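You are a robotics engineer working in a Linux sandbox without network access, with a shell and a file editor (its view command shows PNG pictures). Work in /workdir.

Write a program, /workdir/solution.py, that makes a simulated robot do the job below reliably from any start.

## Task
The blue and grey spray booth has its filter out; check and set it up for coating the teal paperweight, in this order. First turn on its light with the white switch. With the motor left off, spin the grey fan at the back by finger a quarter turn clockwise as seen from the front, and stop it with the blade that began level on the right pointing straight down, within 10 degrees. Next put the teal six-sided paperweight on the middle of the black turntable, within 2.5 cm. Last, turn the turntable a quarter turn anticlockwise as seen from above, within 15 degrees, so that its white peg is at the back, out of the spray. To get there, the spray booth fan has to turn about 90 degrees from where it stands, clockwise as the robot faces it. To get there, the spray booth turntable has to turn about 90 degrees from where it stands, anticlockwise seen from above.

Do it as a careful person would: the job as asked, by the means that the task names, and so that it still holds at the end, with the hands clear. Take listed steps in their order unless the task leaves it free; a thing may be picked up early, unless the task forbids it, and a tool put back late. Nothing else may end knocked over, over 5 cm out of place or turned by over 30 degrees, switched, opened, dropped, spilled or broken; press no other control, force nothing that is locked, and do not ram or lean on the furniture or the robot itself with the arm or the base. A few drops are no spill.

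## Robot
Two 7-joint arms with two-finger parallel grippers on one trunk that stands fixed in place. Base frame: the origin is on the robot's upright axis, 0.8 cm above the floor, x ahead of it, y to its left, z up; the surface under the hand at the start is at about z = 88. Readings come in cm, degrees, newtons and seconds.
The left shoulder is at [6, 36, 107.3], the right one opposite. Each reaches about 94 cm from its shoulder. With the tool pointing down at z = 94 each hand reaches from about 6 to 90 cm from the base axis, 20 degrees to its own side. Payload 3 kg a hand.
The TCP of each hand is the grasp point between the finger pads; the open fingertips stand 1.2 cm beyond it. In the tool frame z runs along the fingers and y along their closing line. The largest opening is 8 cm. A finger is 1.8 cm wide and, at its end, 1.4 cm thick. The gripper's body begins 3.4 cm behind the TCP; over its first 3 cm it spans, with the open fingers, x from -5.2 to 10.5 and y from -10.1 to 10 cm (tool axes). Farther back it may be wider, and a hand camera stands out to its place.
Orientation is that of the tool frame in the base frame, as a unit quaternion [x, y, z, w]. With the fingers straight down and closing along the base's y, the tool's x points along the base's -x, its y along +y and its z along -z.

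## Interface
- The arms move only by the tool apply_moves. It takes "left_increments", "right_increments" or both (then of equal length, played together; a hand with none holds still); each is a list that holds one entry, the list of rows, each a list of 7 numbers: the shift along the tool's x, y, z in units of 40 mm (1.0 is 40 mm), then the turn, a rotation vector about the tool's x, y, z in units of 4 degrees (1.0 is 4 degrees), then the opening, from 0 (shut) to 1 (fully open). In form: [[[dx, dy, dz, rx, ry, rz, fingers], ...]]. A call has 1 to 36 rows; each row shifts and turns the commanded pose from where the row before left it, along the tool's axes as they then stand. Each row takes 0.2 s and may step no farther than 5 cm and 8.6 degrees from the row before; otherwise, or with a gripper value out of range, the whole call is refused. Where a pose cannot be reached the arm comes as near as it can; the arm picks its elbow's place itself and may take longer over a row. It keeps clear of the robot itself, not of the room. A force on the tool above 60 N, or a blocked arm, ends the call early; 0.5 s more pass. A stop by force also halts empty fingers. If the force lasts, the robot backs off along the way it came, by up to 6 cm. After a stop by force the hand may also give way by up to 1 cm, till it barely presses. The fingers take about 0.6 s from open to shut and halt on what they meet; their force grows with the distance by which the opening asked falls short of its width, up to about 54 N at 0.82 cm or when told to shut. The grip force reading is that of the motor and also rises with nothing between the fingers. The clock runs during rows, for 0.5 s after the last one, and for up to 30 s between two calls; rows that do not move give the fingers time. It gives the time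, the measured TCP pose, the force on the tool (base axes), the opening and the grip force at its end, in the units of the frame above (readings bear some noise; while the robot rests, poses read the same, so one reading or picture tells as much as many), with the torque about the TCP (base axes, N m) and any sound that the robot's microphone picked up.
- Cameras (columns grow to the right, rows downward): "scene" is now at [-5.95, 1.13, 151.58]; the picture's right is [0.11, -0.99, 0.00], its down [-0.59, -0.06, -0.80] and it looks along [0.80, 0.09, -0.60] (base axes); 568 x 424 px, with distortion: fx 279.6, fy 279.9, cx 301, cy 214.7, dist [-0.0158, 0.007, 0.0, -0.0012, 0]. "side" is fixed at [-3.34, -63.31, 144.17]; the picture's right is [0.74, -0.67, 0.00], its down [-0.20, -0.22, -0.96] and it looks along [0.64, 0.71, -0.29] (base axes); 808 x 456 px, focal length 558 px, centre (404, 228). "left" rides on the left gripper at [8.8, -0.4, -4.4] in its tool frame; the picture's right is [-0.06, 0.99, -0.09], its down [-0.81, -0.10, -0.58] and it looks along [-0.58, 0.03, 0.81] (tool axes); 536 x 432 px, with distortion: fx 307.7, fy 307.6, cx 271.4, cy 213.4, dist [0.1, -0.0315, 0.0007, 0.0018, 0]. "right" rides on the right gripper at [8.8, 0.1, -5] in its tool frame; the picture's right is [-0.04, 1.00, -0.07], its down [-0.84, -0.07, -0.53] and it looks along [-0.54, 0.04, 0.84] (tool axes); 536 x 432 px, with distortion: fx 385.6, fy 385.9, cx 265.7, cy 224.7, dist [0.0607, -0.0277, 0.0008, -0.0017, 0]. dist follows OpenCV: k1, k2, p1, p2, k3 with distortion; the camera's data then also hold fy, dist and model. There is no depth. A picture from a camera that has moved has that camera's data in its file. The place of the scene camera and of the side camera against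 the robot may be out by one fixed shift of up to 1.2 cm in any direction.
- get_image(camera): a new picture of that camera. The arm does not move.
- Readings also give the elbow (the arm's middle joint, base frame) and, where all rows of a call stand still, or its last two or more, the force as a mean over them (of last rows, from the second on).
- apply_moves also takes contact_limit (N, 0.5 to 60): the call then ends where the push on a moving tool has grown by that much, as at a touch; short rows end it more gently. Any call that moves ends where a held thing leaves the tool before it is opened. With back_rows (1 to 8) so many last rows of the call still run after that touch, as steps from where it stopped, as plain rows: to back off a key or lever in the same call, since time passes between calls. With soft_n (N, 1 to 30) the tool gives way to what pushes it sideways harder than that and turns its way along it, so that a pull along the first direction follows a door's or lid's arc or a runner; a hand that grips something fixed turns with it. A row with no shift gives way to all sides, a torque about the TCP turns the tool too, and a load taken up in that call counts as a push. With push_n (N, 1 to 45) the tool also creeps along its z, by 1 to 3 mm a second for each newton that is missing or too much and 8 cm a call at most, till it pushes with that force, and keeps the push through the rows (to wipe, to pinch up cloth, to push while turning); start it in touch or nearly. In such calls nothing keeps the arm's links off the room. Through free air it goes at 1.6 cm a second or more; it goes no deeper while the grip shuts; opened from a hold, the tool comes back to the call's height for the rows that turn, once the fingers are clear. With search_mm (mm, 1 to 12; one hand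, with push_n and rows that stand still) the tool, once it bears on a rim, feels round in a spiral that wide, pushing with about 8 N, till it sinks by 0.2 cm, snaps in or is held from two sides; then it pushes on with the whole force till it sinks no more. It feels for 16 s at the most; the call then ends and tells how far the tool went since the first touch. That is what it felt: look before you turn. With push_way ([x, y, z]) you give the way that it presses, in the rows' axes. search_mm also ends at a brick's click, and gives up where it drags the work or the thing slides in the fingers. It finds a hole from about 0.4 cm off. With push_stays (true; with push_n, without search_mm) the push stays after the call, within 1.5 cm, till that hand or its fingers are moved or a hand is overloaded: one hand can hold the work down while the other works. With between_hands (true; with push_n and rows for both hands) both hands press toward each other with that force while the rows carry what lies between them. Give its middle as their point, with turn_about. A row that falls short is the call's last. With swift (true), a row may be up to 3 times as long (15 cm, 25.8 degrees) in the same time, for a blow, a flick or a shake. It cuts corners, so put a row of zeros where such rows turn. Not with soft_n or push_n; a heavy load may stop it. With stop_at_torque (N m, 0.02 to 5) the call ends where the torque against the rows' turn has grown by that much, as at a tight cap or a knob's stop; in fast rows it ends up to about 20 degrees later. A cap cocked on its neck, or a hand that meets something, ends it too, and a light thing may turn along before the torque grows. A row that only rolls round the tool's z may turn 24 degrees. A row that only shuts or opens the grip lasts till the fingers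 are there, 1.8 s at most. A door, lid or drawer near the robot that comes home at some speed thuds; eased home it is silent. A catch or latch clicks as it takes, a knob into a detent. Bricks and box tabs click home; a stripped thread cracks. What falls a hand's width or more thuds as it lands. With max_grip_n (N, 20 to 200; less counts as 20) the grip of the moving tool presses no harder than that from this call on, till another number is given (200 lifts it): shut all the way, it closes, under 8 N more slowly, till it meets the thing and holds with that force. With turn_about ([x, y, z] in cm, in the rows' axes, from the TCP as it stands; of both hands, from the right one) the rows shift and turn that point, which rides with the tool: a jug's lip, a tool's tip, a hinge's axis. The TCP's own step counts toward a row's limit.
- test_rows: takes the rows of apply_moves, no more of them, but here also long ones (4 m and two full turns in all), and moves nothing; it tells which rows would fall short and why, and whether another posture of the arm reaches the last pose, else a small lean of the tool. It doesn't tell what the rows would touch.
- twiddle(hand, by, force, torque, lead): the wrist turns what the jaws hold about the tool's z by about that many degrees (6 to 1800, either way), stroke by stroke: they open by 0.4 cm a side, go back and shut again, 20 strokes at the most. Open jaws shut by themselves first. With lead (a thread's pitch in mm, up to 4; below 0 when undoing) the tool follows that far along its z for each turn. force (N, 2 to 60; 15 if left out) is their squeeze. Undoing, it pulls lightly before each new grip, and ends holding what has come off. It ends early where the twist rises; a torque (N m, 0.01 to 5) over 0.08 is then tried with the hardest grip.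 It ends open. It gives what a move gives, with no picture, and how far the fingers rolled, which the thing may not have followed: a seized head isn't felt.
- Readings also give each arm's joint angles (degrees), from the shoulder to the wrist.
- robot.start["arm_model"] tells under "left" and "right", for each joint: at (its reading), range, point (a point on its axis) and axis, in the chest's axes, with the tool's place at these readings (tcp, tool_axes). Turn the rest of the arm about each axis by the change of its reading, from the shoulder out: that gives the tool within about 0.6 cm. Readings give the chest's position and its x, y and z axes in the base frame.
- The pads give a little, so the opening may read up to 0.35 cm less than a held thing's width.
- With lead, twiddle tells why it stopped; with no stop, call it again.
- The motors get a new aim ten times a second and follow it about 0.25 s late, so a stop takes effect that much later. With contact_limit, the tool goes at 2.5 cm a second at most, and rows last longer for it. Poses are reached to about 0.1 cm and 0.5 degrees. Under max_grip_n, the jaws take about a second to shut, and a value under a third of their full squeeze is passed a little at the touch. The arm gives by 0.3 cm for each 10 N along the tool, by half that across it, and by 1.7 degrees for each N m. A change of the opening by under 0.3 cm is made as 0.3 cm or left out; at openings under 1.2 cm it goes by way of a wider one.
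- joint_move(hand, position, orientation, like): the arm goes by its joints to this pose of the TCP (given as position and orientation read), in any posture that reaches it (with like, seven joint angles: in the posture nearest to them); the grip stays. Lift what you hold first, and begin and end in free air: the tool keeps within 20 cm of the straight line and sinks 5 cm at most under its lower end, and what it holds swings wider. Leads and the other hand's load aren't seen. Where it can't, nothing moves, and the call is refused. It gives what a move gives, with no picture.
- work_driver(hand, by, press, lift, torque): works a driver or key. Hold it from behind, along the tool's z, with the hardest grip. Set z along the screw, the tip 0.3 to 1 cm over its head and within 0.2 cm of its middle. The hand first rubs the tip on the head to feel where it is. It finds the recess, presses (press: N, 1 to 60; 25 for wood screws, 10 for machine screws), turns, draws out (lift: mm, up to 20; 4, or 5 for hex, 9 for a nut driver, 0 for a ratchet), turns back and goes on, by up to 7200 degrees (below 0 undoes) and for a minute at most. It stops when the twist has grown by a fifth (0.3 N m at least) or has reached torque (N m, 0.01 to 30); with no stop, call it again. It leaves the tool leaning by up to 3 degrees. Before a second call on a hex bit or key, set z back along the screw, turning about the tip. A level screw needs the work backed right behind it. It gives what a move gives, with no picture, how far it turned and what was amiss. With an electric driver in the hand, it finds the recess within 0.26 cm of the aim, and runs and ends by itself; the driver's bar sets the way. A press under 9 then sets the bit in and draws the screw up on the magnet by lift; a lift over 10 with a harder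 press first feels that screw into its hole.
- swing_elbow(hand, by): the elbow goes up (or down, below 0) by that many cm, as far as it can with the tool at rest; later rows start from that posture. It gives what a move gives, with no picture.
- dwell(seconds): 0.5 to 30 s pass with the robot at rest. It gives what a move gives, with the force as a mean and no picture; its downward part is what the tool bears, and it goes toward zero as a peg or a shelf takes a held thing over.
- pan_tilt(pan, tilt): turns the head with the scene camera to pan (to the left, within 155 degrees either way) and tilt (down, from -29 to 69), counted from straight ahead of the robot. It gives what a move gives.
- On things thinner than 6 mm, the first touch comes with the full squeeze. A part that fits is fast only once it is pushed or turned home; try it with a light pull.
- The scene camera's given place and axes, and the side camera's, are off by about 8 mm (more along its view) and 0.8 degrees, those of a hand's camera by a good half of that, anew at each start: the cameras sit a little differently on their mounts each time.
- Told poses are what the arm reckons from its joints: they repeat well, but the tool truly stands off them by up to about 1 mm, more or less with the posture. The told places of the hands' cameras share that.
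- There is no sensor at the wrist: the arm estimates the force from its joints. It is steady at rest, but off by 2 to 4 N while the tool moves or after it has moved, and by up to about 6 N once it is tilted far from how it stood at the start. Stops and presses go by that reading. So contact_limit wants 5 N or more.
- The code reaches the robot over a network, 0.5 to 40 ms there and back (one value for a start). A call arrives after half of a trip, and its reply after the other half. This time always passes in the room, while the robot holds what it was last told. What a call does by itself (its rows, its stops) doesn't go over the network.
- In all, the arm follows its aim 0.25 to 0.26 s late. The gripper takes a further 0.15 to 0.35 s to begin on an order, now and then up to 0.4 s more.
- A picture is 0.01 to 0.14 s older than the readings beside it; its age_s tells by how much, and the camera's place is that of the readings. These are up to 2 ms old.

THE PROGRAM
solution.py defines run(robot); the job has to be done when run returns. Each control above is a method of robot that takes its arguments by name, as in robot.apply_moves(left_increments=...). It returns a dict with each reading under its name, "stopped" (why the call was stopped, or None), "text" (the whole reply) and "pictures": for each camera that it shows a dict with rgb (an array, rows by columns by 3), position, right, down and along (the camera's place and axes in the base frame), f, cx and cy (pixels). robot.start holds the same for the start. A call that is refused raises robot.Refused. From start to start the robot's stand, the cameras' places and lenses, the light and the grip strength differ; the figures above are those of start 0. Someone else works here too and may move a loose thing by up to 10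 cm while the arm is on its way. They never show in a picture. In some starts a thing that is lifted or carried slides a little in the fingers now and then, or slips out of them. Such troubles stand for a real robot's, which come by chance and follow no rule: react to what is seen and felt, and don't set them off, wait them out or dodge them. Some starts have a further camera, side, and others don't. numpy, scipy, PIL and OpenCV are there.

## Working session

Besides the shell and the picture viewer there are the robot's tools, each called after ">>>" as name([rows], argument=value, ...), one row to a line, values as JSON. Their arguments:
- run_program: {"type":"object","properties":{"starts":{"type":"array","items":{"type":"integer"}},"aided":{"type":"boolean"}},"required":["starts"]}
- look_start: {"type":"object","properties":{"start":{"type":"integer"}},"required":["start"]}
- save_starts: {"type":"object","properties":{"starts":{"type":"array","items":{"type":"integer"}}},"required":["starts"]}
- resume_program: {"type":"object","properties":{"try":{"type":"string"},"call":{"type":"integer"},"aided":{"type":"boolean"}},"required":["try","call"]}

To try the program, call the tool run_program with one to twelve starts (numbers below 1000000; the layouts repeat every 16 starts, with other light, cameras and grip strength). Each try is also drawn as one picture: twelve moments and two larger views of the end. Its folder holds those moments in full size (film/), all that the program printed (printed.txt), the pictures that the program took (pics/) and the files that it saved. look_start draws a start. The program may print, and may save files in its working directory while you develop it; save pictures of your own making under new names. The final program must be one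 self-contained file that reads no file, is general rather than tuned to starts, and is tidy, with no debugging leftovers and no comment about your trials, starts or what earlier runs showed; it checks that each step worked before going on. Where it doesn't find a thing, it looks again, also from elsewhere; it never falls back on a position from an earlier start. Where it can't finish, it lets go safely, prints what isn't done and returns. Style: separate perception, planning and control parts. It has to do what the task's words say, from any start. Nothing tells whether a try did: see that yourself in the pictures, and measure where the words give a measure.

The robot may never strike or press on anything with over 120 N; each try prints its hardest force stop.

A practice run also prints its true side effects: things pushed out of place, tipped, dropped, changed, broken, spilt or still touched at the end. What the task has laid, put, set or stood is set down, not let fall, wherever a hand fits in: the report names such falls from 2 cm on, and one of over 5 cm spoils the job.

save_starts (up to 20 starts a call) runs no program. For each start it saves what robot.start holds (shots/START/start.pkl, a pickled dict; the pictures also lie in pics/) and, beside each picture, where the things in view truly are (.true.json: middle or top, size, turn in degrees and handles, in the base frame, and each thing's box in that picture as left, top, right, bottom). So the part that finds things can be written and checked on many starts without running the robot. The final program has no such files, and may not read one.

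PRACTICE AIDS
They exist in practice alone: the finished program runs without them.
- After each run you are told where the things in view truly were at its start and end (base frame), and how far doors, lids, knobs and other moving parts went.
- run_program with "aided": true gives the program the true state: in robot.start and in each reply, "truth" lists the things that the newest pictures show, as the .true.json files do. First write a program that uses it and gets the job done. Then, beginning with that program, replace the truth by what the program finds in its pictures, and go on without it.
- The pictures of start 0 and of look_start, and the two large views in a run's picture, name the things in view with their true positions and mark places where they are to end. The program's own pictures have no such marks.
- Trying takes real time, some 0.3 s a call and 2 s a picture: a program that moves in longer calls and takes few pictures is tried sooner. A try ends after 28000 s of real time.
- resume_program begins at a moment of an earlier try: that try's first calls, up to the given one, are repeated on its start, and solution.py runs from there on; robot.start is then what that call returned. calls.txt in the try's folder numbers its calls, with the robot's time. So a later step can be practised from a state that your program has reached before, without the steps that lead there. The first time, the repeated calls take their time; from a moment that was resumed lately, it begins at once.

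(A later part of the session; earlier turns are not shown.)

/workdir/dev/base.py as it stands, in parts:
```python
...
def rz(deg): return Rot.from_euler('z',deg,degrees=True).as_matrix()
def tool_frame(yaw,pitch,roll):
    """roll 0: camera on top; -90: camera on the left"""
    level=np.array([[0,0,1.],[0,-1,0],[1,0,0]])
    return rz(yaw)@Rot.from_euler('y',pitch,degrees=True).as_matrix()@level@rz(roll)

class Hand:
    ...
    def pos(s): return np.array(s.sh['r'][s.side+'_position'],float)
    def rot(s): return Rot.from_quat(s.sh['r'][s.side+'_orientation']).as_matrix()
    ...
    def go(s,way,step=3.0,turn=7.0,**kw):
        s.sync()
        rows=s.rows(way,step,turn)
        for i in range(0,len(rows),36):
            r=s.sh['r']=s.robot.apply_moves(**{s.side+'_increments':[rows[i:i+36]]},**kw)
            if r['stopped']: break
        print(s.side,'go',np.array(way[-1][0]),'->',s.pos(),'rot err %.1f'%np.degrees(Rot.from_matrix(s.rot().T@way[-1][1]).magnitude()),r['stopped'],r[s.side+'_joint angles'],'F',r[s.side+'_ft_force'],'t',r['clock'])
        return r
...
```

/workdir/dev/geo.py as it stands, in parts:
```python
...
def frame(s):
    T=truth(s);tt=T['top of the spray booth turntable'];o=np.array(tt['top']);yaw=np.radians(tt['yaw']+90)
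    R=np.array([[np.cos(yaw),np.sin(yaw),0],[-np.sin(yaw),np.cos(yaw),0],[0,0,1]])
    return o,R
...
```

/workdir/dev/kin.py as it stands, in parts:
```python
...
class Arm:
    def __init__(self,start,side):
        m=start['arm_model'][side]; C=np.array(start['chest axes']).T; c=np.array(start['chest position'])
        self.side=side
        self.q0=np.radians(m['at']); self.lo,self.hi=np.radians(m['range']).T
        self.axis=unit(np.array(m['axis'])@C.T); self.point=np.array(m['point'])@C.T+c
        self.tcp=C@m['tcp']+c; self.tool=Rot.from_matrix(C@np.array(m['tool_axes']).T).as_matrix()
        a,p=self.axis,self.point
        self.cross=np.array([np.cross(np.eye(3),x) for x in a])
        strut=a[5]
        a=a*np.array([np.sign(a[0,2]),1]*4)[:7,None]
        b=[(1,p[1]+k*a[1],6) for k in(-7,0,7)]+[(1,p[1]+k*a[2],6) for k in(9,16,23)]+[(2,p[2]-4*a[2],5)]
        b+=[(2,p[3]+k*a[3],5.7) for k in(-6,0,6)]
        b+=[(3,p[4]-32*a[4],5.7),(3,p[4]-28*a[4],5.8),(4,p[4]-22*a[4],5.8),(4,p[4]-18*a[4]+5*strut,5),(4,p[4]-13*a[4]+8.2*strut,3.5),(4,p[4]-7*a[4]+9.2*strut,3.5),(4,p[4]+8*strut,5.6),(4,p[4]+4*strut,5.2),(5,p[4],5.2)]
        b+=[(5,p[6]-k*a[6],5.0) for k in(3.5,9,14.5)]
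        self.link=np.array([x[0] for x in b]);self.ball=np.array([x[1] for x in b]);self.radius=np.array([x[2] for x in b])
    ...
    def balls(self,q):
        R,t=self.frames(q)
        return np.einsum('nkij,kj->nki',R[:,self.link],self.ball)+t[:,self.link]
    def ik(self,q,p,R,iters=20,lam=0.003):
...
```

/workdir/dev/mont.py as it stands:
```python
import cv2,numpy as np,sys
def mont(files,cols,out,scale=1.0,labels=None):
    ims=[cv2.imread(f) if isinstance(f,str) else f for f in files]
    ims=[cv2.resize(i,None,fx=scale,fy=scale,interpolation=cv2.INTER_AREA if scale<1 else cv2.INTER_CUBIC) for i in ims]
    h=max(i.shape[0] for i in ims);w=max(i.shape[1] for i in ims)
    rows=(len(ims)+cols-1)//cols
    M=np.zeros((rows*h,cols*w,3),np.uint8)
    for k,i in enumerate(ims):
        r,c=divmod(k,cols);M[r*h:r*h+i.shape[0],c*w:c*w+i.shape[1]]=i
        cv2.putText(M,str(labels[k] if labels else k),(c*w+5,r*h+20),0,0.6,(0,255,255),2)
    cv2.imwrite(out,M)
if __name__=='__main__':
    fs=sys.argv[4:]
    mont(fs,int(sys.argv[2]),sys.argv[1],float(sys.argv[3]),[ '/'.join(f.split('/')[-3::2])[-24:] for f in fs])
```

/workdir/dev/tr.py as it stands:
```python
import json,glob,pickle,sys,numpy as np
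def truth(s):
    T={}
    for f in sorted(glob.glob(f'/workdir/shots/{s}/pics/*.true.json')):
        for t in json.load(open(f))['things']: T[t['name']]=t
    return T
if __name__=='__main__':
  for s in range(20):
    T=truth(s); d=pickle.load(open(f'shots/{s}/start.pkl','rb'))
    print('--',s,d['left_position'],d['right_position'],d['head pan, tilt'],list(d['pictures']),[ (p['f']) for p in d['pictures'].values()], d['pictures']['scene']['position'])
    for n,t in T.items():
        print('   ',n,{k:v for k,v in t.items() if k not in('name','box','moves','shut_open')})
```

>>> run_program(starts=[0], aided=true)

```text
start 0: the program ran to its end; ended at 36 s after 27 calls; force stops 0; side effects: none; picture: runs/003_start0/film.png
truly, at the start (base frame, cm): spray booth light switch middle [58.5, -17.6, 126.3], turned to -0.0 degrees (shut 0.0, open 24.0); spray booth fan middle [87.6, 0.6, 107.6], turned to -0.0 degrees (shut 0.0, open 360.0); dull resin paperweight middle [41.9, 0.5, 90.4], turned 91.0 degrees; top of the spray booth turntable top [65.2, 0.1, 90.5], turned -89.0 degrees; spray booth turntable middle [65.2, 0.0, 90.0], turned to 0.0 degrees (shut 0.0, open 360.0); spray booth fan switch middle [58.4, -12.7, 126.3], turned to -0.0 degrees (shut 0.0, open 24.0); can of gold spray paint button middle [43.5, 31.0, 106.3], slid to -0.0 (shut 0.0, open 0.3); can of clear sealer button middle [60.4, 28.7, 106.3], slid to -0.0 (shut 0.0, open 0.3)
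truly, at the end (base frame, cm): spray booth light switch middle [58.5, -17.6, 126.4], turned to 24.0 degrees (shut 0.0, open 24.0); spray booth fan middle [87.6, 0.6, 107.6], turned to -0.0 degrees (shut 0.0, open 360.0); dull resin paperweight middle [41.9, 0.5, 90.4], turned 91.0 degrees; top of the spray booth turntable top [65.2, 0.1, 90.5], turned -89.0 degrees; spray booth turntable middle [65.2, 0.0, 90.0], turned to 0.0 degrees (shut 0.0, open 360.0); spray booth fan switch middle [58.4, -12.7, 126.3], turned to -0.0 degrees (shut 0.0, open 24.0); can of gold spray paint button middle [43.5, 31.0, 106.3], slid to -0.0 (shut 0.0, open 0.3); can of clear sealer button middle [60.4, 28.7, 106.3], slid to -0.0 (shut 0.0, open 0.3)
truly, parts that move: spray booth light switch turns from 0 (shut) to 24 (open) degrees: -0 at the start, -0 to 24 on the way, 24 at the end; spray booth fan turns from 0 (shut) to 360 (open) degrees: -0 at the start, -0 to -0 on the way, -0 at the end; spray booth turntable turns from 0 (shut) to 360 (open) degrees: 0 at the start, 0 to 0 on the way, 0 at the end; spray booth fan switch turns from 0 (shut) to 24 (open) degrees: -0 at the start, -0 to -0 on the way, -0 at the end; can of gold spray paint button slides from 0 (shut) to 3 (open) mm: -0 at the start, -0 to -0 on the way, -0 at the end; can of clear sealer button slides from 0 (shut) to 3 (open) mm: -0 at the start, -0 to -0 on the way, -0 at the end
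-0.7] t 22.4
right go [ 54.62 -17.66 127.59] -> [ 54.58 -17.67 127.69] rot err 0.3 None [-2.4, -25.1, 21.4, 122.5, -0.1, 52.2, 18.5] F [0.1, 0.8, -0.5] t 24.4
right go [ 57.82 -17.6  127.59] -> [ 56.87 -17.67 127.66] rot err 0.4 stopped in row 18 (right hand): the force on the tool changed by as much as was asked; the commanded pose now lies on the row's line, as far along as the tool got [-3.5, -21.1, 22.1, 119.1, -1.9, 51.8, 19.0] F [-1.4, 0.6, -1.3] t 28.7
clock: 28.7
left_position: [38.88, 13.15, 140.96]
left_orientation: [0.0, 1.0, -0.001, 0.0]
left_ft_force: [0.2, -1.5, 0.2]
left_torque: [0.17, 0.08, -0.03]
left_opening: 8.0
left_gripper_force: 0.0
left_joint angles: [22.6, -17.6, 8.8, 85.8, 2.9, 111.5, 32.0]
left_elbow: [3.9, 35.5, 139.89]
right_position: [56.87, -17.67, 127.66]
right_orientation: [-0.009, 0.965, 0.0, 0.261]
right_ft_force: [-1.4, 0.6, -1.3]
right_torque: [-0.04, 0.01, -0.05]
right_opening: 0.0
right_gripper_force: 41.3
right_joint angles: [-3.5, -21.1, 22.1, 119.1, -1.9, 51.8, 19.0]
right_elbow: [1.91, -32.61, 139.5]
right joints allow a turn about the tool's z of: [140.0, -240.0]
chest position: [0.01, 0.01, 107.3]
chest axes: [[1.0, 0.0, 0.0], [0.0, 1.0, 0.0], [0.0, 0.0, 1.0]]
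head pan, tilt: [0.0, 35.1]
heard: click
stopped in row 18 (right hand): the force on the tool changed by as much as was asked; the commanded pose now lies on the row's line, as far along as the tool got
right go [ 54.62 -17.66 127.59] -> [ 54.61 -17.65 127.55] rot err 0.3 None [-2.3, -24.9, 21.4, 122.3, -0.1, 52.5, 18.6] F [0.0, 0.2, -0.5] t 29.6
right go [ 57.82 -17.6  127.59] -> [ 56.87 -17.6  127.63] rot err 0.5 stopped in row 18 (right hand): the force on the tool changed by as much as was asked; the commanded pose now lies on the row's line, as far along as the tool got [-3.3, -20.9, 22.0, 118.7, -1.9, 52.5, 19.0] F [-1.3, 0.2, -0.8] t 33.8
['stopped', 'text', 'clock', 'left_position', 'left_orientation', 'left_ft_force', 'left_torque', 'left_opening', 'left_gripper_force', 'left_joint angles', 'left_elbow', 'right_position', 'right_orientation', 'right_ft_force', 'right_torque', 'right_opening', 'right_gripper_force', 'right_joint angles', 'right_elbow', "right joints allow a turn about the tool's z of", 'chest position', 'chest axes', 'head pan, tilt', 'stopped in row 18 (right hand)', 'truth', 'pictures']
right go [ 36.62  -9.97 127.59] -> [ 36.63  -9.95 127.53] rot err 0.5 None [8.2, -48.3, 27.6, 134.8, 5.9, 63.1, 30.1] F [-0.4, 0.3, -1.5] t 36.1
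```

```bash
cd /workdir; head -7 runs/003_start0/printed.txt | cut -c1-1500; python3 dev/mont.py dev/m1.png 4 0.8 $(ls runs/003_start0/pics/*.png | grep -v 000_ | grep -v side)
```

```text
{'stopped': None, 'text': 'right hand would fall short: row 2 (row 2: the arm is stretched; short by 56.7 cm and 0.0 degrees; no clear posture reaches the last pose from here)', 'right hand would fall short': 'row 2 (row 2: the arm is stretched; short by 56.7 cm and 0.0 degrees; no clear posture reaches the last pose from here)', 'pictures': {}}
jm [-20, -40, 0, 90, 0, 130, 0] [-20.5, -40.1, 0.1, 90.1, 0.2, 129.9, -0.4] [ 23.79 -42.46 147.11] [23.77, -42.49, 147.1] 1.7 None
jm [-30, -40, 0, 70, -30, 140, 60] [-31.3, -40.3, 0.0, 70.4, -29.3, 139.4, 59.5] [  7.93 -48.67 156.67] [7.89, -48.67, 156.64] 3.8 None
jm [0, -15, 0, 90, 0, 130, -140] [4.2, -15.1, -3.3, 90.1, -0.4, 129.9, -138.9] [ 39.99 -36.   135.38] [39.93, -35.99, 135.38] 9.3 None
jm [0, -15, 0, 80, 30, 150, -160] [-1.5, -15.1, 1.1, 80.0, 30.0, 150.0, -160.5] [ 31.44 -27.01 143.84] [31.41, -27.02, 143.85] 10.8 None
jm [6, -40, 6, 100, 2, 110, 12] [5.8, -39.8, 6.2, 99.7, 2.0, 110.3, 11.8] [ 32.43 -27.72 144.1 ] [32.43, -27.71, 144.13] 15.6 None
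jaws 0.0 41.6
```

View /workdir/dev/m1.png

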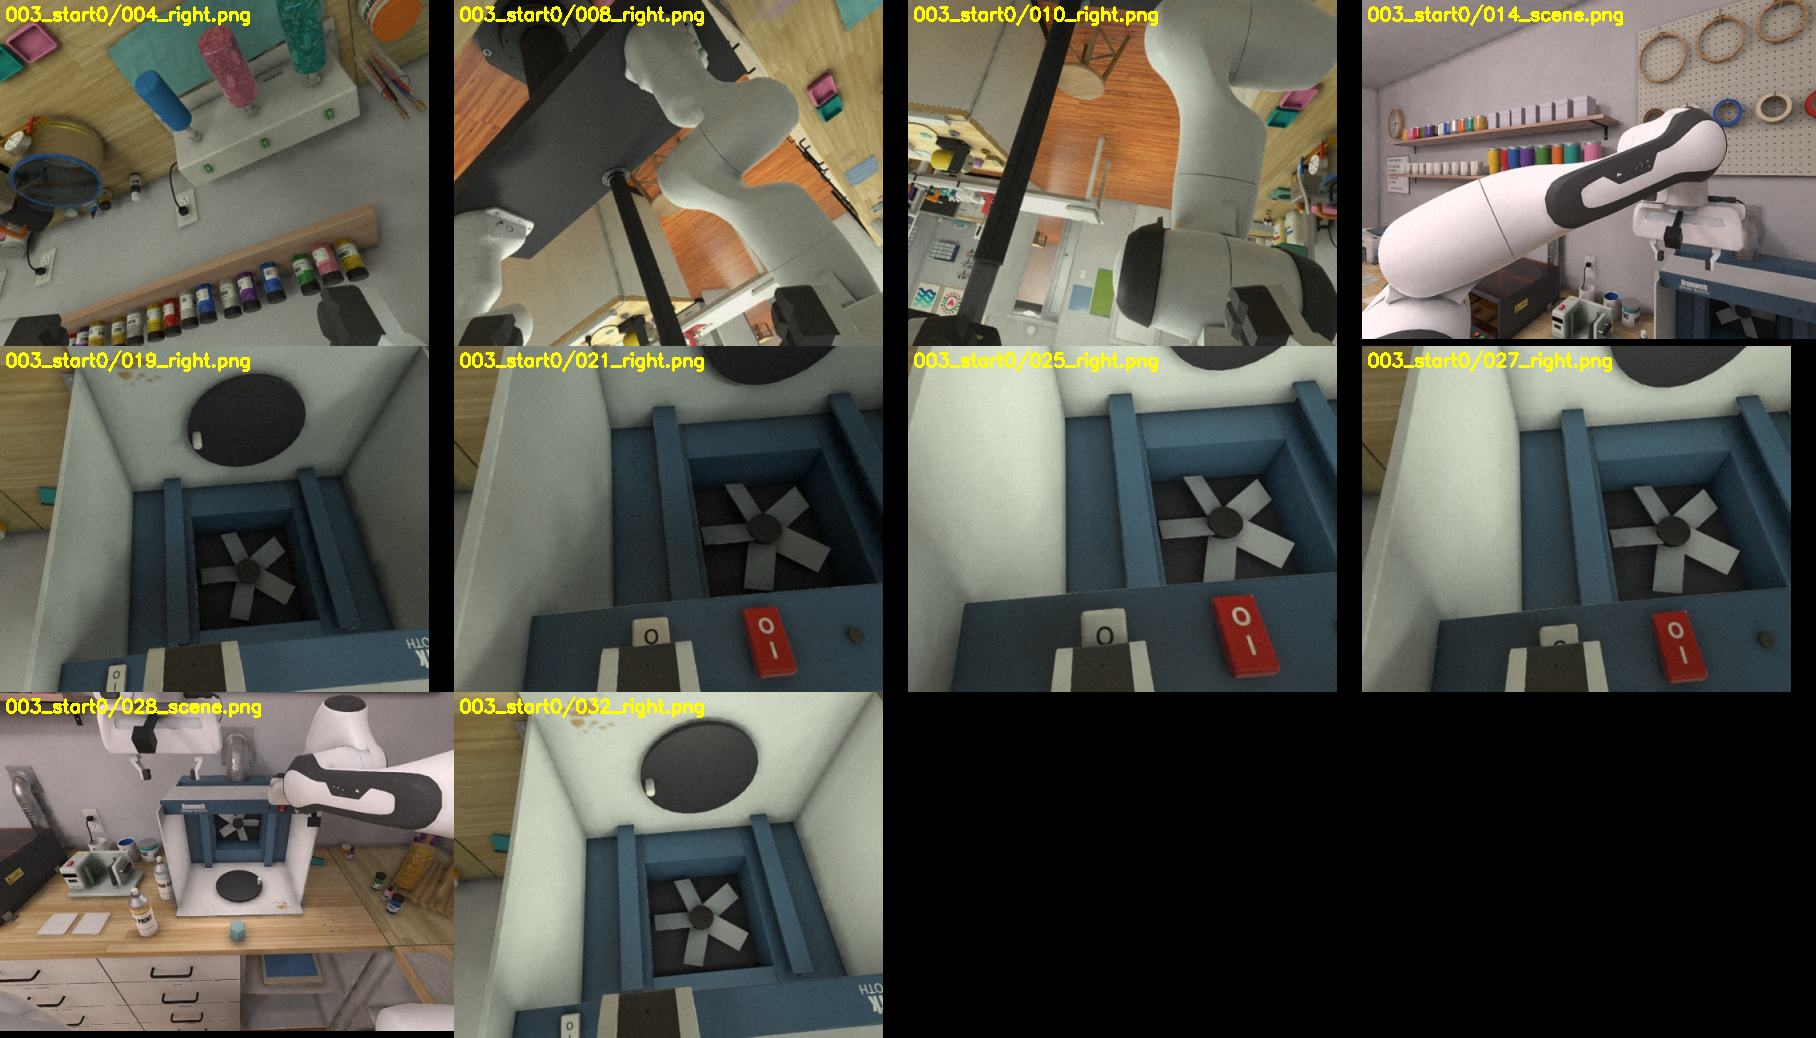

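```bash
cd /workdir; sed -i "s/strut=a\[5\]$/strut=a[5]*(1 if side=='right' else -1)/" dev/kin.py; cat > dev/world.py <<'E'
from geo import *
from kin import *
from base import tool_frame,rz
def layout(s):
    T=truth(s);o,R=frame(s);L=lambda p:R@(np.array(p)-o)
    sh=T['top of the spray booth turntable']['size'][0]/11.7; sz=L(T['spray booth light switch']['centre'])[2]/35.8
    return o,np.degrees(np.arctan2(R[0,1],R[0,0])),np.array([sh,sh,sz])
BOX=[[-32,40,-200,200,-90,-2.5],[-15.5,18,-24,24,-3,-1.8],[-9.7,9.7,-9.7,9.7,-2,0],[-1,1,-9.3,-7.3,0,3],
[-10.3,18,23,23.8,-3,36.7],[-10.3,18,-23.8,-23,-3,36.7],[-6.9,-6,-23,23,33.4,38],[-6.8,11.5,-23,23,35.5,38],
[17.8,30,-23,23,-3,5.8],[17.8,30,-23,23,28.4,38],[17.8,30,10.4,23,-3,38],[17.8,30,-23,-10.4,-3,38],[26.2,40,-200,200,-3,100],
[13.8,18,12,15.4,-3,30.5],[13.8,18,-15.4,-12,-3,30.5],[-28,30,25,200,-3,18],[-200,30,-200,-62,-90,-2.5],[-20,30,-200,-50,-3,20],[-26.4,-20.2,-2,3.6,-3,2.6],[21.6,23.3,-9.6,9.6,7.5,26.7]]
def hand_balls(opening):
    b=[(x,y,-4.4,1) for x in(-1.2,1.2) for y in np.linspace(-9.1,9.1,11)]+[(0,y,-7.2,3.1) for y in np.linspace(-7.2,7.2,7)]
    b+=[(-3.4,0,-5.4,2.3),(9,0,-5.5,2.2),(6,0,-8,2),(0,5.5,-12,3),(0,-5.5,-12,3)]
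    for s in(-1,1): b+=[(0,s*(opening/2+1.4),-2.7,1.3),(0,s*(opening/2+.8),-1.1,1),(0,s*(opening/2+.7),.3,1)]
    return np.array(b,float)
def sdf(P,r,o,yaw,sc):
    B=np.array(BOX,np.float32).reshape(-1,3,2)*sc[:,None].astype(np.float32);c=B.mean(2);h=(B[...,1]-B[...,0])/2
    X=((P-o)@rz(yaw)).astype(np.float32)
    d=np.maximum(np.abs(X[...,None,:]-c)-h,0)
    return np.sqrt((d*d).sum(-1))-r[:,None]
def selfclear(A,q,H,hr):
    b=A.balls(q);P=np.concatenate([b[:,15:],H],1);r=np.r_[A.radius[15:],hr]
    base=A.point[0]-np.array([[0,0,k] for k in(9,18,27)]);Q=np.concatenate([b[:,:6],np.broadcast_to(base,(len(q),3,3))],1)
    d=(np.linalg.norm(P[:,:,None]-Q[:,None],axis=-1)-r[:,None]-6.5).min((1,2))
    mast=(np.hypot(b[...,0]+14,b[...,1])-A.radius-6).min(1)
    plat=np.where(b[...,0]<26,b[...,2]-A.radius-75,50).min(1)
    return np.minimum(np.minimum(d,mast),plat)
E
cat > dev/t2.py <<'E'
from world import *
rng=np.random.default_rng(0)
hb=hand_balls(8)
for s in map(int,sys.argv[1:]):
    o,yaw,sc=layout(s);st=pickle.load(open(f'../shots/{s}/start.pkl','rb'))
    N=30000
    par=np.c_[rng.uniform(-35,40,N),rng.uniform(-30,45,N),rng.uniform(-180,180,N),rng.integers(0,5,N)*72]
    R=(Rot.from_euler('ZY',np.c_[par[:,0]+yaw,par[:,1]],degrees=True).as_matrix()@tool_frame(0,0,0))@Rot.from_euler('z',par[:,2],degrees=True).as_matrix()
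    lead=np.sign(R[:,:,1]@rz(yaw)[:,0]);tip=np.c_[0*lead,4.7*lead,0*lead+.3]
    r=6.0;tc=[];hc=np.full(N,9.)
    for a,dx in((38,-8),(38,0),(12,0),(-12,0),(-38,0),(-62,0)):
        an=np.radians(par[:,3]+a)
        p=o+np.c_[np.full(N,21.7*sc[0]+0.3+dx),-r*np.cos(an),17.1*sc[2]+r*np.sin(an)]@rz(yaw).T
        t=p-np.einsum('nij,nj->ni',R,tip);tc.append(t)
        k=np.where(hc>0.3)[0]
        d=sdf(t[k,None]+hb[:,:3]@R[k].transpose(0,2,1),hb[:,3],o,yaw,sc)
        d[lead[k]>0,-3:,-1]=9;d[lead[k]<0,-6:-3,-1]=9
        hc[k]=np.minimum(hc[k],d.min((1,2)))
    k=np.where(hc>0.7)[0];print('start',s,o,sc,'hand ok',len(k),hc.max())
    k=np.tile(k[np.argsort(-hc[k])][:800],10)
    for side in('right','left'):
        A=Arm(st,side);q=rng.uniform(A.lo,A.hi,(len(k),7))
        q,e=A.ik(q,tc[0][k],R[k],40);kk=k[e<.05];q=q[e<.05];ac=np.full(len(kk),9.);jm=np.full(len(kk),99.);ee=0*ac
        if not len(kk):continue
        for t in tc:
            q,e=A.ik(q,t[kk],R[kk],8);ee=np.maximum(ee,e)
            ac=np.minimum(ac,sdf(A.balls(q),A.radius,o,yaw,sc)[:,3:].min((1,2)));ac=np.minimum(ac,selfclear(A,q,t[kk,None],np.array([8])));jm=np.minimum(jm,np.degrees(np.minimum(q-A.lo,A.hi-q)).min(1))
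        sco=np.minimum(np.minimum(hc[kk],ac/2),jm/6)-100*(ee>.1)
        print('  ',side,(sco>.7).sum())
        for i in np.argsort(-sco)[:3]:
            if sco[i]>.5:print('     %.2f hc %.1f ac %.1f'%(sco[i],hc[kk[i]],ac[i]),par[kk[i]].round(),np.degrees(q[i]).round())
E
cd dev; (OMP_NUM_THREADS=1 python3 t2.py 0 6 10 1 >a.txt & OMP_NUM_THREADS=1 python3 t2.py 5 11 14 15 > b.txt; wait); cat a.txt b.txt
```

```text
start 0 [65.2  0.1 90.5] [1. 1. 1.] hand ok 0 0.2999906539916992
start 6 [ 53.4 -14.6  78. ] [0.95 0.95 0.86] hand ok 0 0.2997102737426758
start 10 [53.6 -6.3 78.6] [0.94 0.94 0.87] hand ok 0 0.2999575138092041
start 1 [56.  -8.9 82.1] [0.96 0.96 0.9 ] hand ok 0 0.29972267150878906
start 5 [ 71.4 -12.1  97.3] [1.06 1.06 1.06] hand ok 0 0.3081855773925781
start 11 [68.5  3.3 85.2] [1.   1.   0.94] hand ok 0 0.29997217655181885
start 14 [ 72.3 -15.2  87.9] [0.95 0.95 0.97] hand ok 0 0.29981136322021484
start 15 [55.6  3.9 84.7] [0.99 0.99 0.93] hand ok 0 0.29954366683959943
```

```bash
cd /workdir/dev; python3 - <<'E'
from world import *
for s in range(20):
    st=pickle.load(open(f'../shots/{s}/start.pkl','rb'));out=[]
    for sd in('left','right'):
        R=Rot.from_quat(st[sd+'_orientation']).as_matrix();p=st['pictures'][sd]
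        out+=[R.T@(p['position']-st[sd+'_position']),R.T@p['along'],p['f']]
    if s%2==0:print(s,*out,st['right_joint angles'])
E
cd ..; cat dev/base.py dev/kin.py > solution.py; cat >> solution.py <<'E'
def run(robot):
    sh={'r':robot.start}
    h=Hand(robot,'right',sh);l=Hand(robot,'left',sh)
    l.go([((40,25,150),tool_frame(-90,33,180))])
    c=robot.get_image(camera='left')['pictures']['left'];print(c['position'],c['along'])
    p=np.array(c['position'])+[0,-26,-4]
    for y in (0,90):
        h.go([(p,tool_frame(y,90,180))]);r=robot.get_image(camera='left')
        pickle.dump((r['pictures']['left'],h.pos(),h.rot()),open(f'h{y}.pkl','wb'))
E
```

```text
0 [ 8.75 -0.26 -4.41] [-0.58  0.03  0.81] 307.7 [ 8.86  0.04 -4.89] [-0.54  0.04  0.84] 385.6 [6.3, -23.2, 5.6, 88.9, 2.4, 114.2, 12.3]
2 [ 8.97 -0.08 -4.46] [-0.53 -0.06  0.84] 311.7 [ 9.33 -0.35 -4.72] [-0.61 -0.07  0.79] 322.4 [27.9, -25.4, 4.5, 73.9, 2.6, 131.5, 33.6]
4 [ 8.69 -0.4  -4.62] [-0.52 -0.01  0.85] 333.1 [ 8.53 -0.52 -4.51] [-0.63 -0.02  0.78] 344.9 [-11.3, -21.0, -3.9, 86.7, -1.6, 114.3, -15.6]
6 [ 9.07  0.21 -4.48] [-0.6  -0.03  0.8 ] 354.4 [ 8.98  0.3  -4.81] [-0.56 -0.05  0.82] 346.9 [-19.2, -23.5, -3.5, 117.8, -1.4, 85.7, -22.4]
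8 [ 8.31 -0.07 -4.47] [-0.55  0.03  0.83] 332.8 [ 8.85  0.58 -4.84] [-0.6   0.04  0.8 ] 333.2 [6.6, -24.4, -0.4, 79.0, -0.2, 125.4, 6.2]
10 [ 9.29  0.01 -4.65] [-0.51  0.    0.86] 324.4 [ 9.3   0.42 -4.78] [-0.61  0.05  0.79] 324.3 [1.8, -26.7, -3.5, 117.2, -1.6, 89.4, -1.3]
12 [ 9.37 -0.49 -4.72] [-0.61  0.06  0.79] 338.5 [ 9.03 -0.2  -4.39] [-0.54  0.03  0.84] 341.3 [8.5, -23.6, 6.0, 71.9, 3.3, 131.7, 16.3]
14 [ 9.01 -0.38 -5.01] [-0.5  -0.05  0.86] 309.3 [ 9.09  0.5  -4.54] [-0.52  0.07  0.85] 329.1 [3.7, -28.9, -3.1, 98.3, -1.6, 110.6, 0.4]
16 [ 8.67  0.62 -4.97] [-0.62 -0.06  0.78] 343.4 [ 8.9  -0.23 -4.43] [-0.55  0.05  0.83] 303.6 [10.9, -24.7, 6.9, 79.0, 3.6, 125.5, 19.2]
18 [ 8.27  0.5  -4.58] [-0.62  0.03  0.79] 333.0 [ 8.65  0.53 -4.61] [-0.55 -0.01  0.83] 308.2 [6.0, -19.7, 8.1, 85.1, 3.0, 114.3, 14.8]
```

>>> run_program(starts=[6], aided=true)

```text
start 6: the program ran to its end; ended at 13 s after 6 calls; force stops 0; side effects: none; picture: runs/004_start6/film.png
truly, at the start (base frame, cm): spray booth light switch middle [48.7, -31.9, 108.9], turned to -0.0 degrees (shut 0.0, open 24.0); spray booth fan middle [74.6, -12.0, 92.8], turned to -0.0 degrees (shut 0.0, open 360.0); dull resin paperweight middle [31.3, -16.4, 78.0], turned 97.0 degrees; top of the spray booth turntable top [53.4, -14.6, 78.0], turned -83.0 degrees; spray booth turntable middle [53.4, -14.7, 77.6], turned to 0.0 degrees (shut 0.0, open 360.0); spray booth fan switch middle [48.1, -27.4, 108.9], turned to -0.0 degrees (shut 0.0, open 24.0); can of clear sealer button middle [42.6, 18.0, 91.6], slid to -0.0 (shut 0.0, open 0.3); can of gold spray paint button middle [29.7, 10.9, 91.6], slid to -0.0 (shut 0.0, open 0.3)
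truly, at the end (base frame, cm): spray booth light switch middle [48.7, -31.9, 108.9], turned to -0.0 degrees (shut 0.0, open 24.0); dull resin paperweight middle [31.3, -16.4, 78.0], turned 97.0 degrees; top of the spray booth turntable top [53.4, -14.6, 78.0], turned -83.0 degrees; spray booth turntable middle [53.4, -14.7, 77.6], turned to 0.0 degrees (shut 0.0, open 360.0); travel tumbler middle [69.1, 49.0, 140.7], turned -6.0 degrees
truly, parts that move: spray booth light switch turns from 0 (shut) to 24 (open) degrees: -0 at the start, -0 to -0 on the way, -0 at the end; spray booth fan turns from 0 (shut) to 360 (open) degrees: -0 at the start, -0 to -0 on the way, -0 at the end; spray booth turntable turns from 0 (shut) to 360 (open) degrees: 0 at the start, 0 to 0 on the way, 0 at the end; spray booth fan switch turns from 0 (shut) to 24 (open) degrees: -0 at the start, -0 to -0 on the way, -0 at the end; can of clear sealer button slides from 0 (shut) to 3 (open) mm: -0 at the start, -0 to -0 on the way, -0 at the end; can of gold spray paint button slides from 0 (shut) to 3 (open) mm: -0 at the start, -0 to -0 on the way, -0 at the end
left go [ 40  25 150] -> [ 39.92  24.91 150.04] rot err 0.4 None [53.8, -41.0, -33.4, 100.9, 29.6, 89.0, -61.1] F [-3.4, 1.8, -0.8] t 4.3
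[ 40.12  33.61 144.91] [-0.03 -1.    0.06]
right go [ 40.12   7.61 140.91] -> [ 40.04   7.45 140.98] rot err 0.2 None [24.4, 24.5, 52.5, 38.3, -23.3, 123.8, 60.9] F [-1.9, -0.5, -0.2] t 9.3
right go [ 40.12   7.61 140.91] -> [ 40.06   7.69 140.77] rot err 0.4 None [22.8, 26.9, 59.7, 37.2, -28.3, 125.1, -27.9] F [-0.2, -0.5, -1.7] t 12.5
```

```bash
cd /workdir/dev; find ../runs/004_start6 -name "*.pkl"; python3 - <<'E'
from world import *
from mont import mont
ims=[]
for y in(0,90):
    p,t,R=pickle.load(open(glob.glob(f'../runs/004_start6/**/h{y}.pkl',recursive=True)[0],'rb'))
    im=cv2.resize(p['rgb'][...,::-1],None,fx=1.7,fy=1.7,interpolation=cv2.INTER_CUBIC)
    C=np.array([p['right'],p['down'],p['along']])
    for b in hand_balls(8):
        x=C@(t+R@b[:3]-p['position'])
        if abs(b[1])>8 or b[0]!=-1.2 and b[0]!=1.2: cv2.circle(im,(int(1.7*(p['cx']+p['f']*x[0]/x[2])),int(1.7*(p['cy']+p['f']*x[1]/x[2]))),int(1.7*p['f']*b[3]/x[2]),(0,255,0),1)
    ims.append(im[::-1,::-1].copy())
mont(ims,2,'m1.png')
E
```

```text
../runs/004_start6/h0.pkl
../runs/004_start6/h90.pkl
```

View /workdir/dev/m1.png

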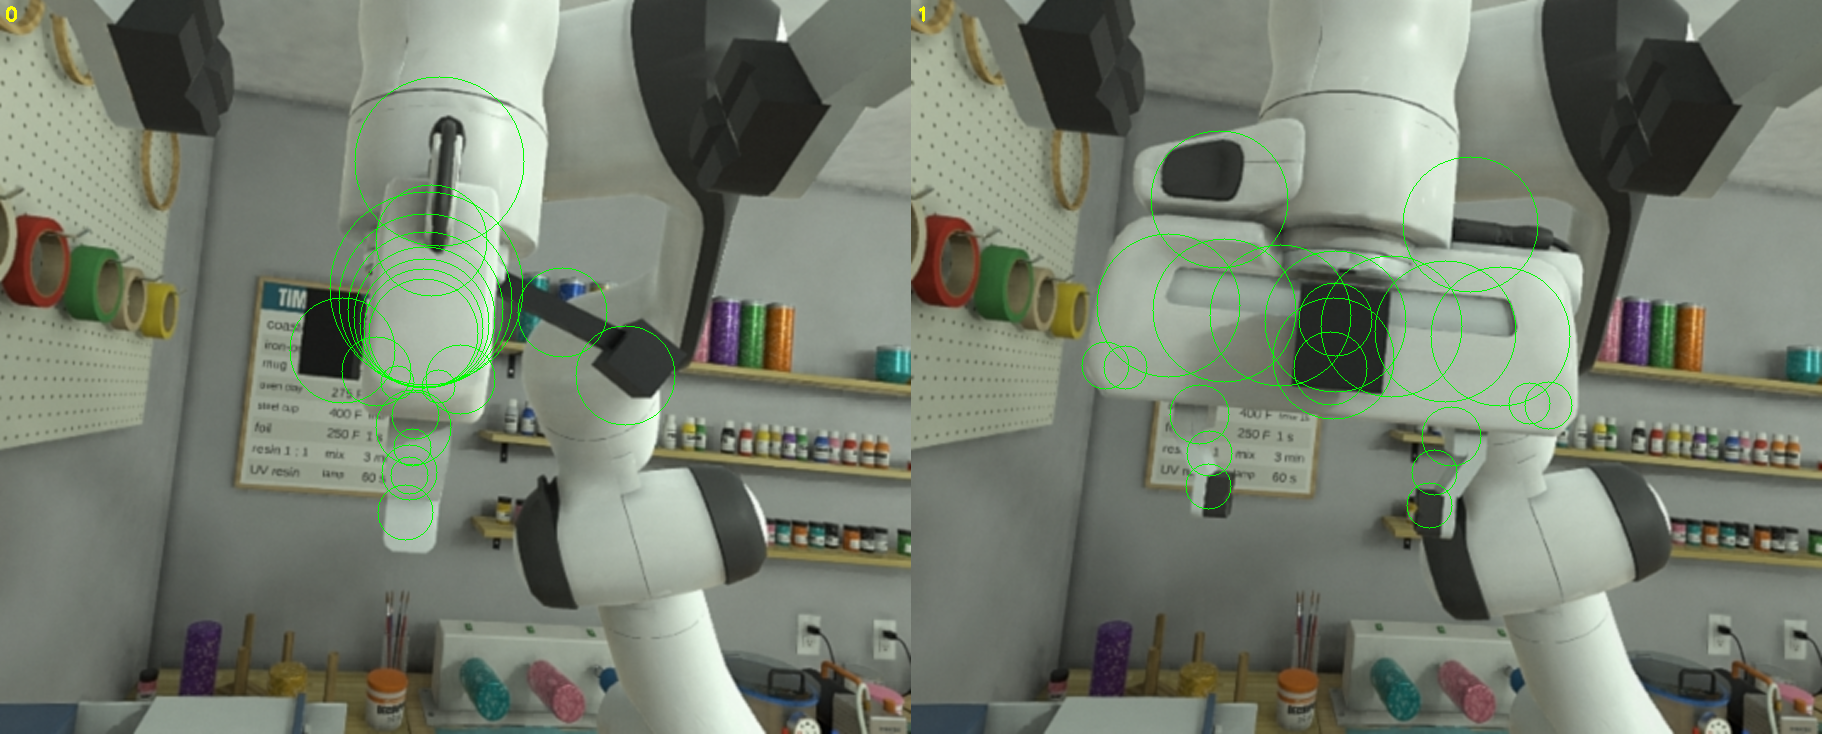

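```bash
cd /workdir/dev; python3 - <<'E'
s=open('world.py').read()
a=s.index('def hand_balls');b=s.index('def sdf')
s=s[:a]+'''def hand_balls(opening):
    b=[(x,y,-4.0,.7) for x in(-1.4,1.4) for y in np.linspace(-9.5,9.5,13)]+[(0,y,-7.4,2.9) for y in np.linspace(-7.4,7.4,7)]
    b+=[(-4.5,y,z,.8) for y in(-1,1) for z in(-5.6,-7.5)]+[(9,0,-5.9,2.3),(6,0,-8,1.6),(0,5.5,-12,3),(0,-5.5,-12,3)]
    for s in(-1,1): b+=[(0,s*(opening/2+1.4),-2.7,1.3),(0,s*(opening/2+.8),-1.1,1),(0,s*(opening/2+.7),.3,1)]
    return np.array(b,float)
'''+s[b:]
open('world.py','w').write(s)
E
cat > t3.py <<'E'
from world import *
rng=np.random.default_rng(0)
hb=hand_balls(8)
def ev(par,blade,sc,vary):
    N=len(par);o=np.zeros(3);hc=np.full(N,9.);r=np.clip(par[:,3],4.8,7.2)
    lag=np.degrees(np.arcsin(2.7/r))
    for f,a in((-1,10),(-.5,-15),(0,-40),(.5,-65),(1,-90)):
        ang=par[:,:3]+vary*f*par[:,4:7]
        R=(Rot.from_euler('ZY',ang[:,:2],degrees=True).as_matrix()@tool_frame(0,0,0))@Rot.from_euler('z',ang[:,2],degrees=True).as_matrix()
        if f==-1: lead=np.sign(R[:,0,1]);tip=np.c_[0*lead,4.7*lead,0*lead+.3]
        an=np.radians(blade+a+lag)
        p=np.c_[np.full(N,21.7*sc[0]+0.3),-r*np.cos(an),17.1*sc[2]+r*np.sin(an)]
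        t=p-np.einsum('nij,nj->ni',R,tip)
        d=sdf(t[:,None]+hb[:,:3]@R.transpose(0,2,1),hb[:,3],o,0,sc)
        d[lead>0,-3:,-1]=9;d[lead<0,-6:-3,-1]=9
        hc=np.minimum(hc,d.min((1,2)))
    return hc,lead
sc=np.array(eval(sys.argv[1]))
for blade in range(0,360,72):
  for roll in range(-180,180,90):
   for sg in (-1,1):
    R0=tool_frame(0,0,roll);d=R0[:,2]*.94-sg*R0[:,1]*.34
    m=np.array([np.degrees(np.arctan2(d[1],d[0])),-np.degrees(np.arcsin(d[2])),roll,5.5,0,0,0]);sd=np.array([8,8,20,1,5,5,10.])
    for it in range(8):
        par=m+sd*rng.standard_normal((150,7));h,l=ev(par,blade,sc,0);k=np.argsort(-h)[:20];m=par[k].mean(0);sd=par[k].std(0)*1.2
    if h.max()>.7:print(blade,roll,sg,'%.2f'%h.max(),par[k[0],:4].round(1),l[k[0]])
E
export OMP_NUM_THREADS=1; python3 t3.py "[.94,.94,.86]" > a.txt & python3 t3.py "[1.08,1.08,1.08]" >b.txt; wait; cat a.txt; echo; cat b.txt
```

```text
0 -180 -1 1.04 [   8.4  -19.  -132.9    3.9] -1.0
0 -90 -1 1.30 [   3.5  -19.5 -132.4    3.9] -1.0
0 -90 1 1.16 [  1.6  22.2 -43.8   3.3] 1.0
0 0 1 0.91 [  7.7  21.1 -46.2   4.3] 1.0
0 90 -1 1.16 [  2.1  22.  137.5   4. ] -1.0
0 90 1 1.30 [  3.3 -19.7  47.6   4. ] 1.0
72 -180 -1 0.74 [ 18.7  13.  -71.3   4.1] 1.0
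72 -180 1 0.73 [ -32.1    0.7 -295.4    3.8] -1.0
72 -90 1 0.88 [  -4.8   13.8 -115.1    3.2] 1.0
72 0 -1 0.82 [-29.9   3.2  66.7   3.6] -1.0
72 0 1 1.03 [ 18.7  10.2 -69.2   4.6] 1.0
72 90 -1 0.95 [  2.4  16.1 125.4   3.8] -1.0
144 -180 -1 0.89 [ 25.4   5.3 121.6   4.4] -1.0
144 -90 -1 0.90 [ -4.4 -24.1 -39.8   3.5] -1.0
144 -90 1 1.10 [  -6.2   15.1 -131.1    1.4] 1.0
144 0 -1 1.20 [-11.7  11.6  54.9   3. ] -1.0
144 0 1 0.82 [ 30.4   3.5 -67.8   4.4] 1.0
144 90 -1 0.90 [ 13.   13.7 118.6   3.3] -1.0
216 -180 -1 0.73 [  30.7    2.  -123.8    4.4] -1.0
216 -180 1 1.21 [ -11.5  -11.8 -235.2    2.8] 1.0
216 -90 -1 1.16 [ -6.7 -15.2 -48.8   3.9] -1.0
216 -90 1 1.09 [  -0.7   24.2 -141.4    4.6] 1.0
216 0 -1 1.10 [ -6.5 -15.3 -47.2   3.6] -1.0
216 0 1 1.19 [ 15.7 -10.1  62.    2.5] 1.0
216 90 -1 0.88 [-2.6 24.  35.1  2.7] -1.0
216 90 1 1.21 [-10.7 -12.4 125.4   3.4] 1.0
288 -180 -1 0.95 [  22.4   -8.6 -109.6    3.4] -1.0
288 -180 1 0.88 [ -29.1   -1.1 -241.6    3.7] 1.0
288 -90 -1 0.96 [ -4.3 -14.5 -64.6   4. ] -1.0
288 0 -1 0.85 [-29.2  -4.6 112.    3.8] 1.0
288 0 1 0.88 [  22.2   -9.2 -110.9    4.4] -1.0
288 90 1 0.87 [ -0.4 -16.5  60.3   4.1] 1.0
```

```bash
cd /workdir/dev; cat > t3.py <<'E'
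from world import *
rng=np.random.default_rng(0)
hb=hand_balls(0)
def ev(par,blade,sc,vary,shut):
    N=len(par);o=np.zeros(3);hc=np.full(N,9.);par[:,3]=r=np.clip(par[:,3],5.3,7.2);par[:,7]=op=np.clip(par[:,7],0,8)*(1-shut)
    par[:,4:7]=np.clip(par[:,4:7],[-8,-8,-45],[8,8,45])*vary
    lag=np.degrees(np.arcsin(2.6/r))
    H=np.repeat(hb[None,:,:3],N,0);H[:,-3:,1]+=op[:,None]/2;H[:,-6:-3,1]-=op[:,None]/2
    for f,a in((-1,7),(-.5,-15),(0,-40),(.5,-65),(1,-90)):
        ang=par[:,:3]+f*par[:,4:7]
        R=(Rot.from_euler('ZY',ang[:,:2],degrees=True).as_matrix()@tool_frame(0,0,0))@Rot.from_euler('z',ang[:,2],degrees=True).as_matrix()
        if f==-1: lead=np.sign(R[:,0,1]);tip=np.c_[0*lead,(op/2+.7)*lead*(1-shut),0*lead+.3]
        an=np.radians(blade+a+lag)
        p=np.c_[np.full(N,21.7*sc[0]),-r*np.cos(an),17.1*sc[2]+r*np.sin(an)]
        t=p-np.einsum('nij,nj->ni',R,tip)
        d=sdf(t[:,None]+H@R.transpose(0,2,1),hb[:,3],o,0,sc)
        d[lead>0,-3:,-1]=9;d[lead<0,-6:-3,-1]=9
        if shut:d[:,-6:,-1]=9
        hc=np.minimum(hc,d.min((1,2)))
    return hc,lead
import world
world.BOX[:]=BOX[8:15]+BOX[-1:]
sc=np.array(eval(sys.argv[1]));print(sc)
for vary in(0,1):
 for shut in(0,1):
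  res=[]
  for blade in range(0,360,72):
   for roll in range(-180,180,90):
    for sg in (-1,1):
     R0=tool_frame(0,0,roll);d=R0[:,2]*.94-sg*R0[:,1]*.3
     m=np.array([np.degrees(np.arctan2(d[1],d[0])),-np.degrees(np.arcsin(d[2])),roll,5.5,0,0,0,6]);sd=np.array([8,8,20,1,5,5,20.,2])
     for it in range(12):
        par=m+sd*rng.standard_normal((120,8));h,l=ev(par,blade,sc,vary,shut);k=np.argsort(-h)[:15];m=par[k].mean(0);sd=par[k].std(0)*1.25
     res.append((-h.max().round(2),blade,par[k[0]].round(1).tolist()))
  print('vary',vary,'shut',shut)
  for r in sorted(res)[:7]:print('  ',*r)
E
export OMP_NUM_THREADS=1; python3 t3.py "[.94,.94,.86]" > a.txt & python3 t3.py "[1.08,1.08,1.08]" >b.txt; wait; cat a.txt; echo; cat b.txt
```

```text
[0.94 0.94 0.86]
vary 0 shut 0
   -0.08 216 [27.3, 1.2, -44.3, 5.3, 0.0, 0.0, 0.0, 2.9]
   -0.02 0 [-25.6, 3.4, 34.5, 5.3, 0.0, 0.0, 0.0, 3.4]
   -0.02 144 [5.8, -33.6, -73.3, 6.0, 0.0, 0.0, 0.0, 8.0]
   0.0 72 [-9.5, -32.8, 80.9, 6.3, 0.0, 0.0, 0.0, 8.0]
   0.01 288 [-16.3, 30.6, 88.6, 5.3, 0.0, 0.0, 0.0, 8.0]
   0.14 288 [2.2, 33.1, -108.5, 5.3, 0.0, 0.0, 0.0, 7.7]
   0.17 0 [-24.8, -0.4, -179.8, 5.3, 0.0, 0.0, 0.0, 2.1]
vary 0 shut 1
   0.02 144 [25.4, 1.0, -121.3, 5.3, 0.0, 0.0, 0.0, 0.0]
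   0.03 72 [-28.8, -6.4, 109.3, 5.3, 0.0, 0.0, 0.0, 0.0]
   0.04 144 [23.1, 3.3, -125.2, 5.3, 0.0, 0.0, 0.0, 0.0]
   0.07 0 [-0.0, 0.0, -90.5, 5.7, 0.0, 0.0, 0.0, 0.0]
   0.07 0 [-0.0, 0.0, -90.4, 5.6, 0.0, 0.0, 0.0, 0.0]
   0.07 0 [0.0, 0.0, -84.2, 5.4, 0.0, 0.0, 0.0, 0.0]
   0.07 216 [-0.0, 0.0, -258.1, 5.4, 0.0, 0.0, 0.0, 0.0]
vary 1 shut 0
   -0.35 144 [13.8, -16.7, 55.0, 5.4, -0.1, 0.8, -33.4, 3.4]
   -0.26 72 [-25.8, -2.3, 30.6, 5.3, -7.1, 5.4, 37.6, 5.9]
   -0.26 144 [22.3, 8.1, -209.0, 5.3, -1.6, 0.6, 44.6, 4.8]
   -0.23 72 [-8.2, -22.1, -55.1, 5.3, -4.8, 3.7, -19.8, 3.2]
   -0.21 216 [27.7, -2.4, -134.9, 5.3, 4.7, -5.9, 33.2, 4.4]
   -0.2 216 [29.2, 0.4, -44.3, 5.3, 6.3, -2.0, -17.5, 4.7]
   -0.13 72 [-22.2, 5.1, -159.8, 5.3, -4.3, -0.8, 45.0, 5.2]
vary 1 shut 1
   -0.68 288 [8.3, 8.8, -67.6, 5.3, 6.9, -4.0, 23.4, 0.0]
   -0.67 288 [10.8, 9.0, -65.5, 5.4, 5.9, -4.2, 18.8, 0.0]
   -0.61 288 [-13.9, 6.5, 59.5, 5.3, 6.1, 7.7, 12.1, 0.0]
   -0.54 144 [21.2, -0.5, -127.1, 5.4, -8.0, -8.0, -3.0, 0.0]
   -0.53 72 [2.6, -5.7, -104.8, 5.3, -7.4, 2.0, 39.7, 0.0]
   -0.52 288 [-14.3, 7.3, 67.2, 5.3, 6.7, 8.0, 22.1, 0.0]
   -0.49 72 [1.8, -9.8, -63.5, 5.5, -8.0, 7.8, -3.4, 0.0]

[1.08 1.08 1.08]
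vary 0 shut 0
   -1.16 0 [0.5, -17.9, 50.5, 5.3, 0.0, 0.0, 0.0, 8.0]
   -1.12 0 [-6.5, 29.4, 138.1, 5.3, 0.0, 0.0, 0.0, 7.9]
   -1.11 0 [1.6, -16.6, -128.0, 5.3, 0.0, 0.0, 0.0, 7.8]
   -1.08 0 [-0.2, -18.6, 49.0, 5.3, 0.0, 0.0, 0.0, 7.9]
   -1.02 72 [-32.8, -0.1, 64.9, 5.4, 0.0, 0.0, 0.0, 8.0]
   -0.98 144 [32.8, -1.8, -61.7, 5.3, 0.0, 0.0, 0.0, 7.8]
   -0.97 216 [-8.0, -10.1, -237.4, 5.3, 0.0, 0.0, 0.0, 8.0]
vary 0 shut 1
   -1.19 144 [1.5, -13.5, 61.5, 5.3, 0.0, 0.0, 0.0, 0.0]
   -1.18 144 [1.1, -13.6, -297.7, 5.3, 0.0, 0.0, 0.0, 0.0]
   -1.18 144 [1.2, -13.5, 62.5, 5.3, 0.0, 0.0, 0.0, 0.0]
   -1.15 144 [0.2, -13.6, 66.6, 5.3, 0.0, 0.0, 0.0, 0.0]
   -1.1 72 [0.7, -14.6, -62.0, 5.3, 0.0, 0.0, 0.0, 0.0]
   -1.09 72 [0.6, -14.6, -62.0, 5.3, 0.0, 0.0, 0.0, 0.0]
   -1.06 72 [0.8, -14.4, -62.6, 5.3, 0.0, 0.0, 0.0, 0.0]
vary 1 shut 0
   -1.54 72 [-17.8, 7.7, -130.7, 5.3, 0.4, 3.2, 17.7, 8.0]
   -1.53 144 [-13.9, 10.4, 54.8, 5.3, -5.9, -7.5, -18.4, 8.0]
   -1.5 216 [-5.8, 18.4, 54.9, 5.3, 6.7, 1.7, 33.6, 8.0]
   -1.48 144 [19.0, 7.4, -234.4, 5.4, 0.0, -4.0, 17.0, 8.0]
   -1.47 72 [-17.4, 9.1, -126.2, 5.3, 2.9, 7.1, 30.9, 8.0]
   -1.44 144 [14.5, 12.7, 117.0, 5.3, 4.2, -6.6, 38.5, 7.9]
   -1.43 0 [0.7, 18.8, -73.2, 5.3, 6.4, 0.5, 37.2, 7.3]
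vary 1 shut 1
   -1.38 144 [5.5, -10.8, 52.3, 5.3, -5.0, -4.1, -16.1, 0.0]
   -1.34 144 [3.9, -11.8, 54.3, 5.3, -4.5, -3.5, -18.2, 0.0]
   -1.31 144 [-0.7, -12.3, 111.7, 5.3, -3.6, -1.9, 41.2, 0.0]
   -1.3 144 [0.1, -12.7, -247.8, 5.4, -2.1, -2.7, 39.9, 0.0]
   -1.28 72 [-2.3, -12.9, -55.7, 5.4, -3.2, 2.1, -9.8, 0.0]
   -1.28 144 [3.3, -12.5, 52.3, 5.3, -5.1, -4.7, -19.6, 0.0]
   -1.26 72 [-1.3, -12.6, -61.4, 5.3, -1.5, 2.7, -15.3, 0.0]
```

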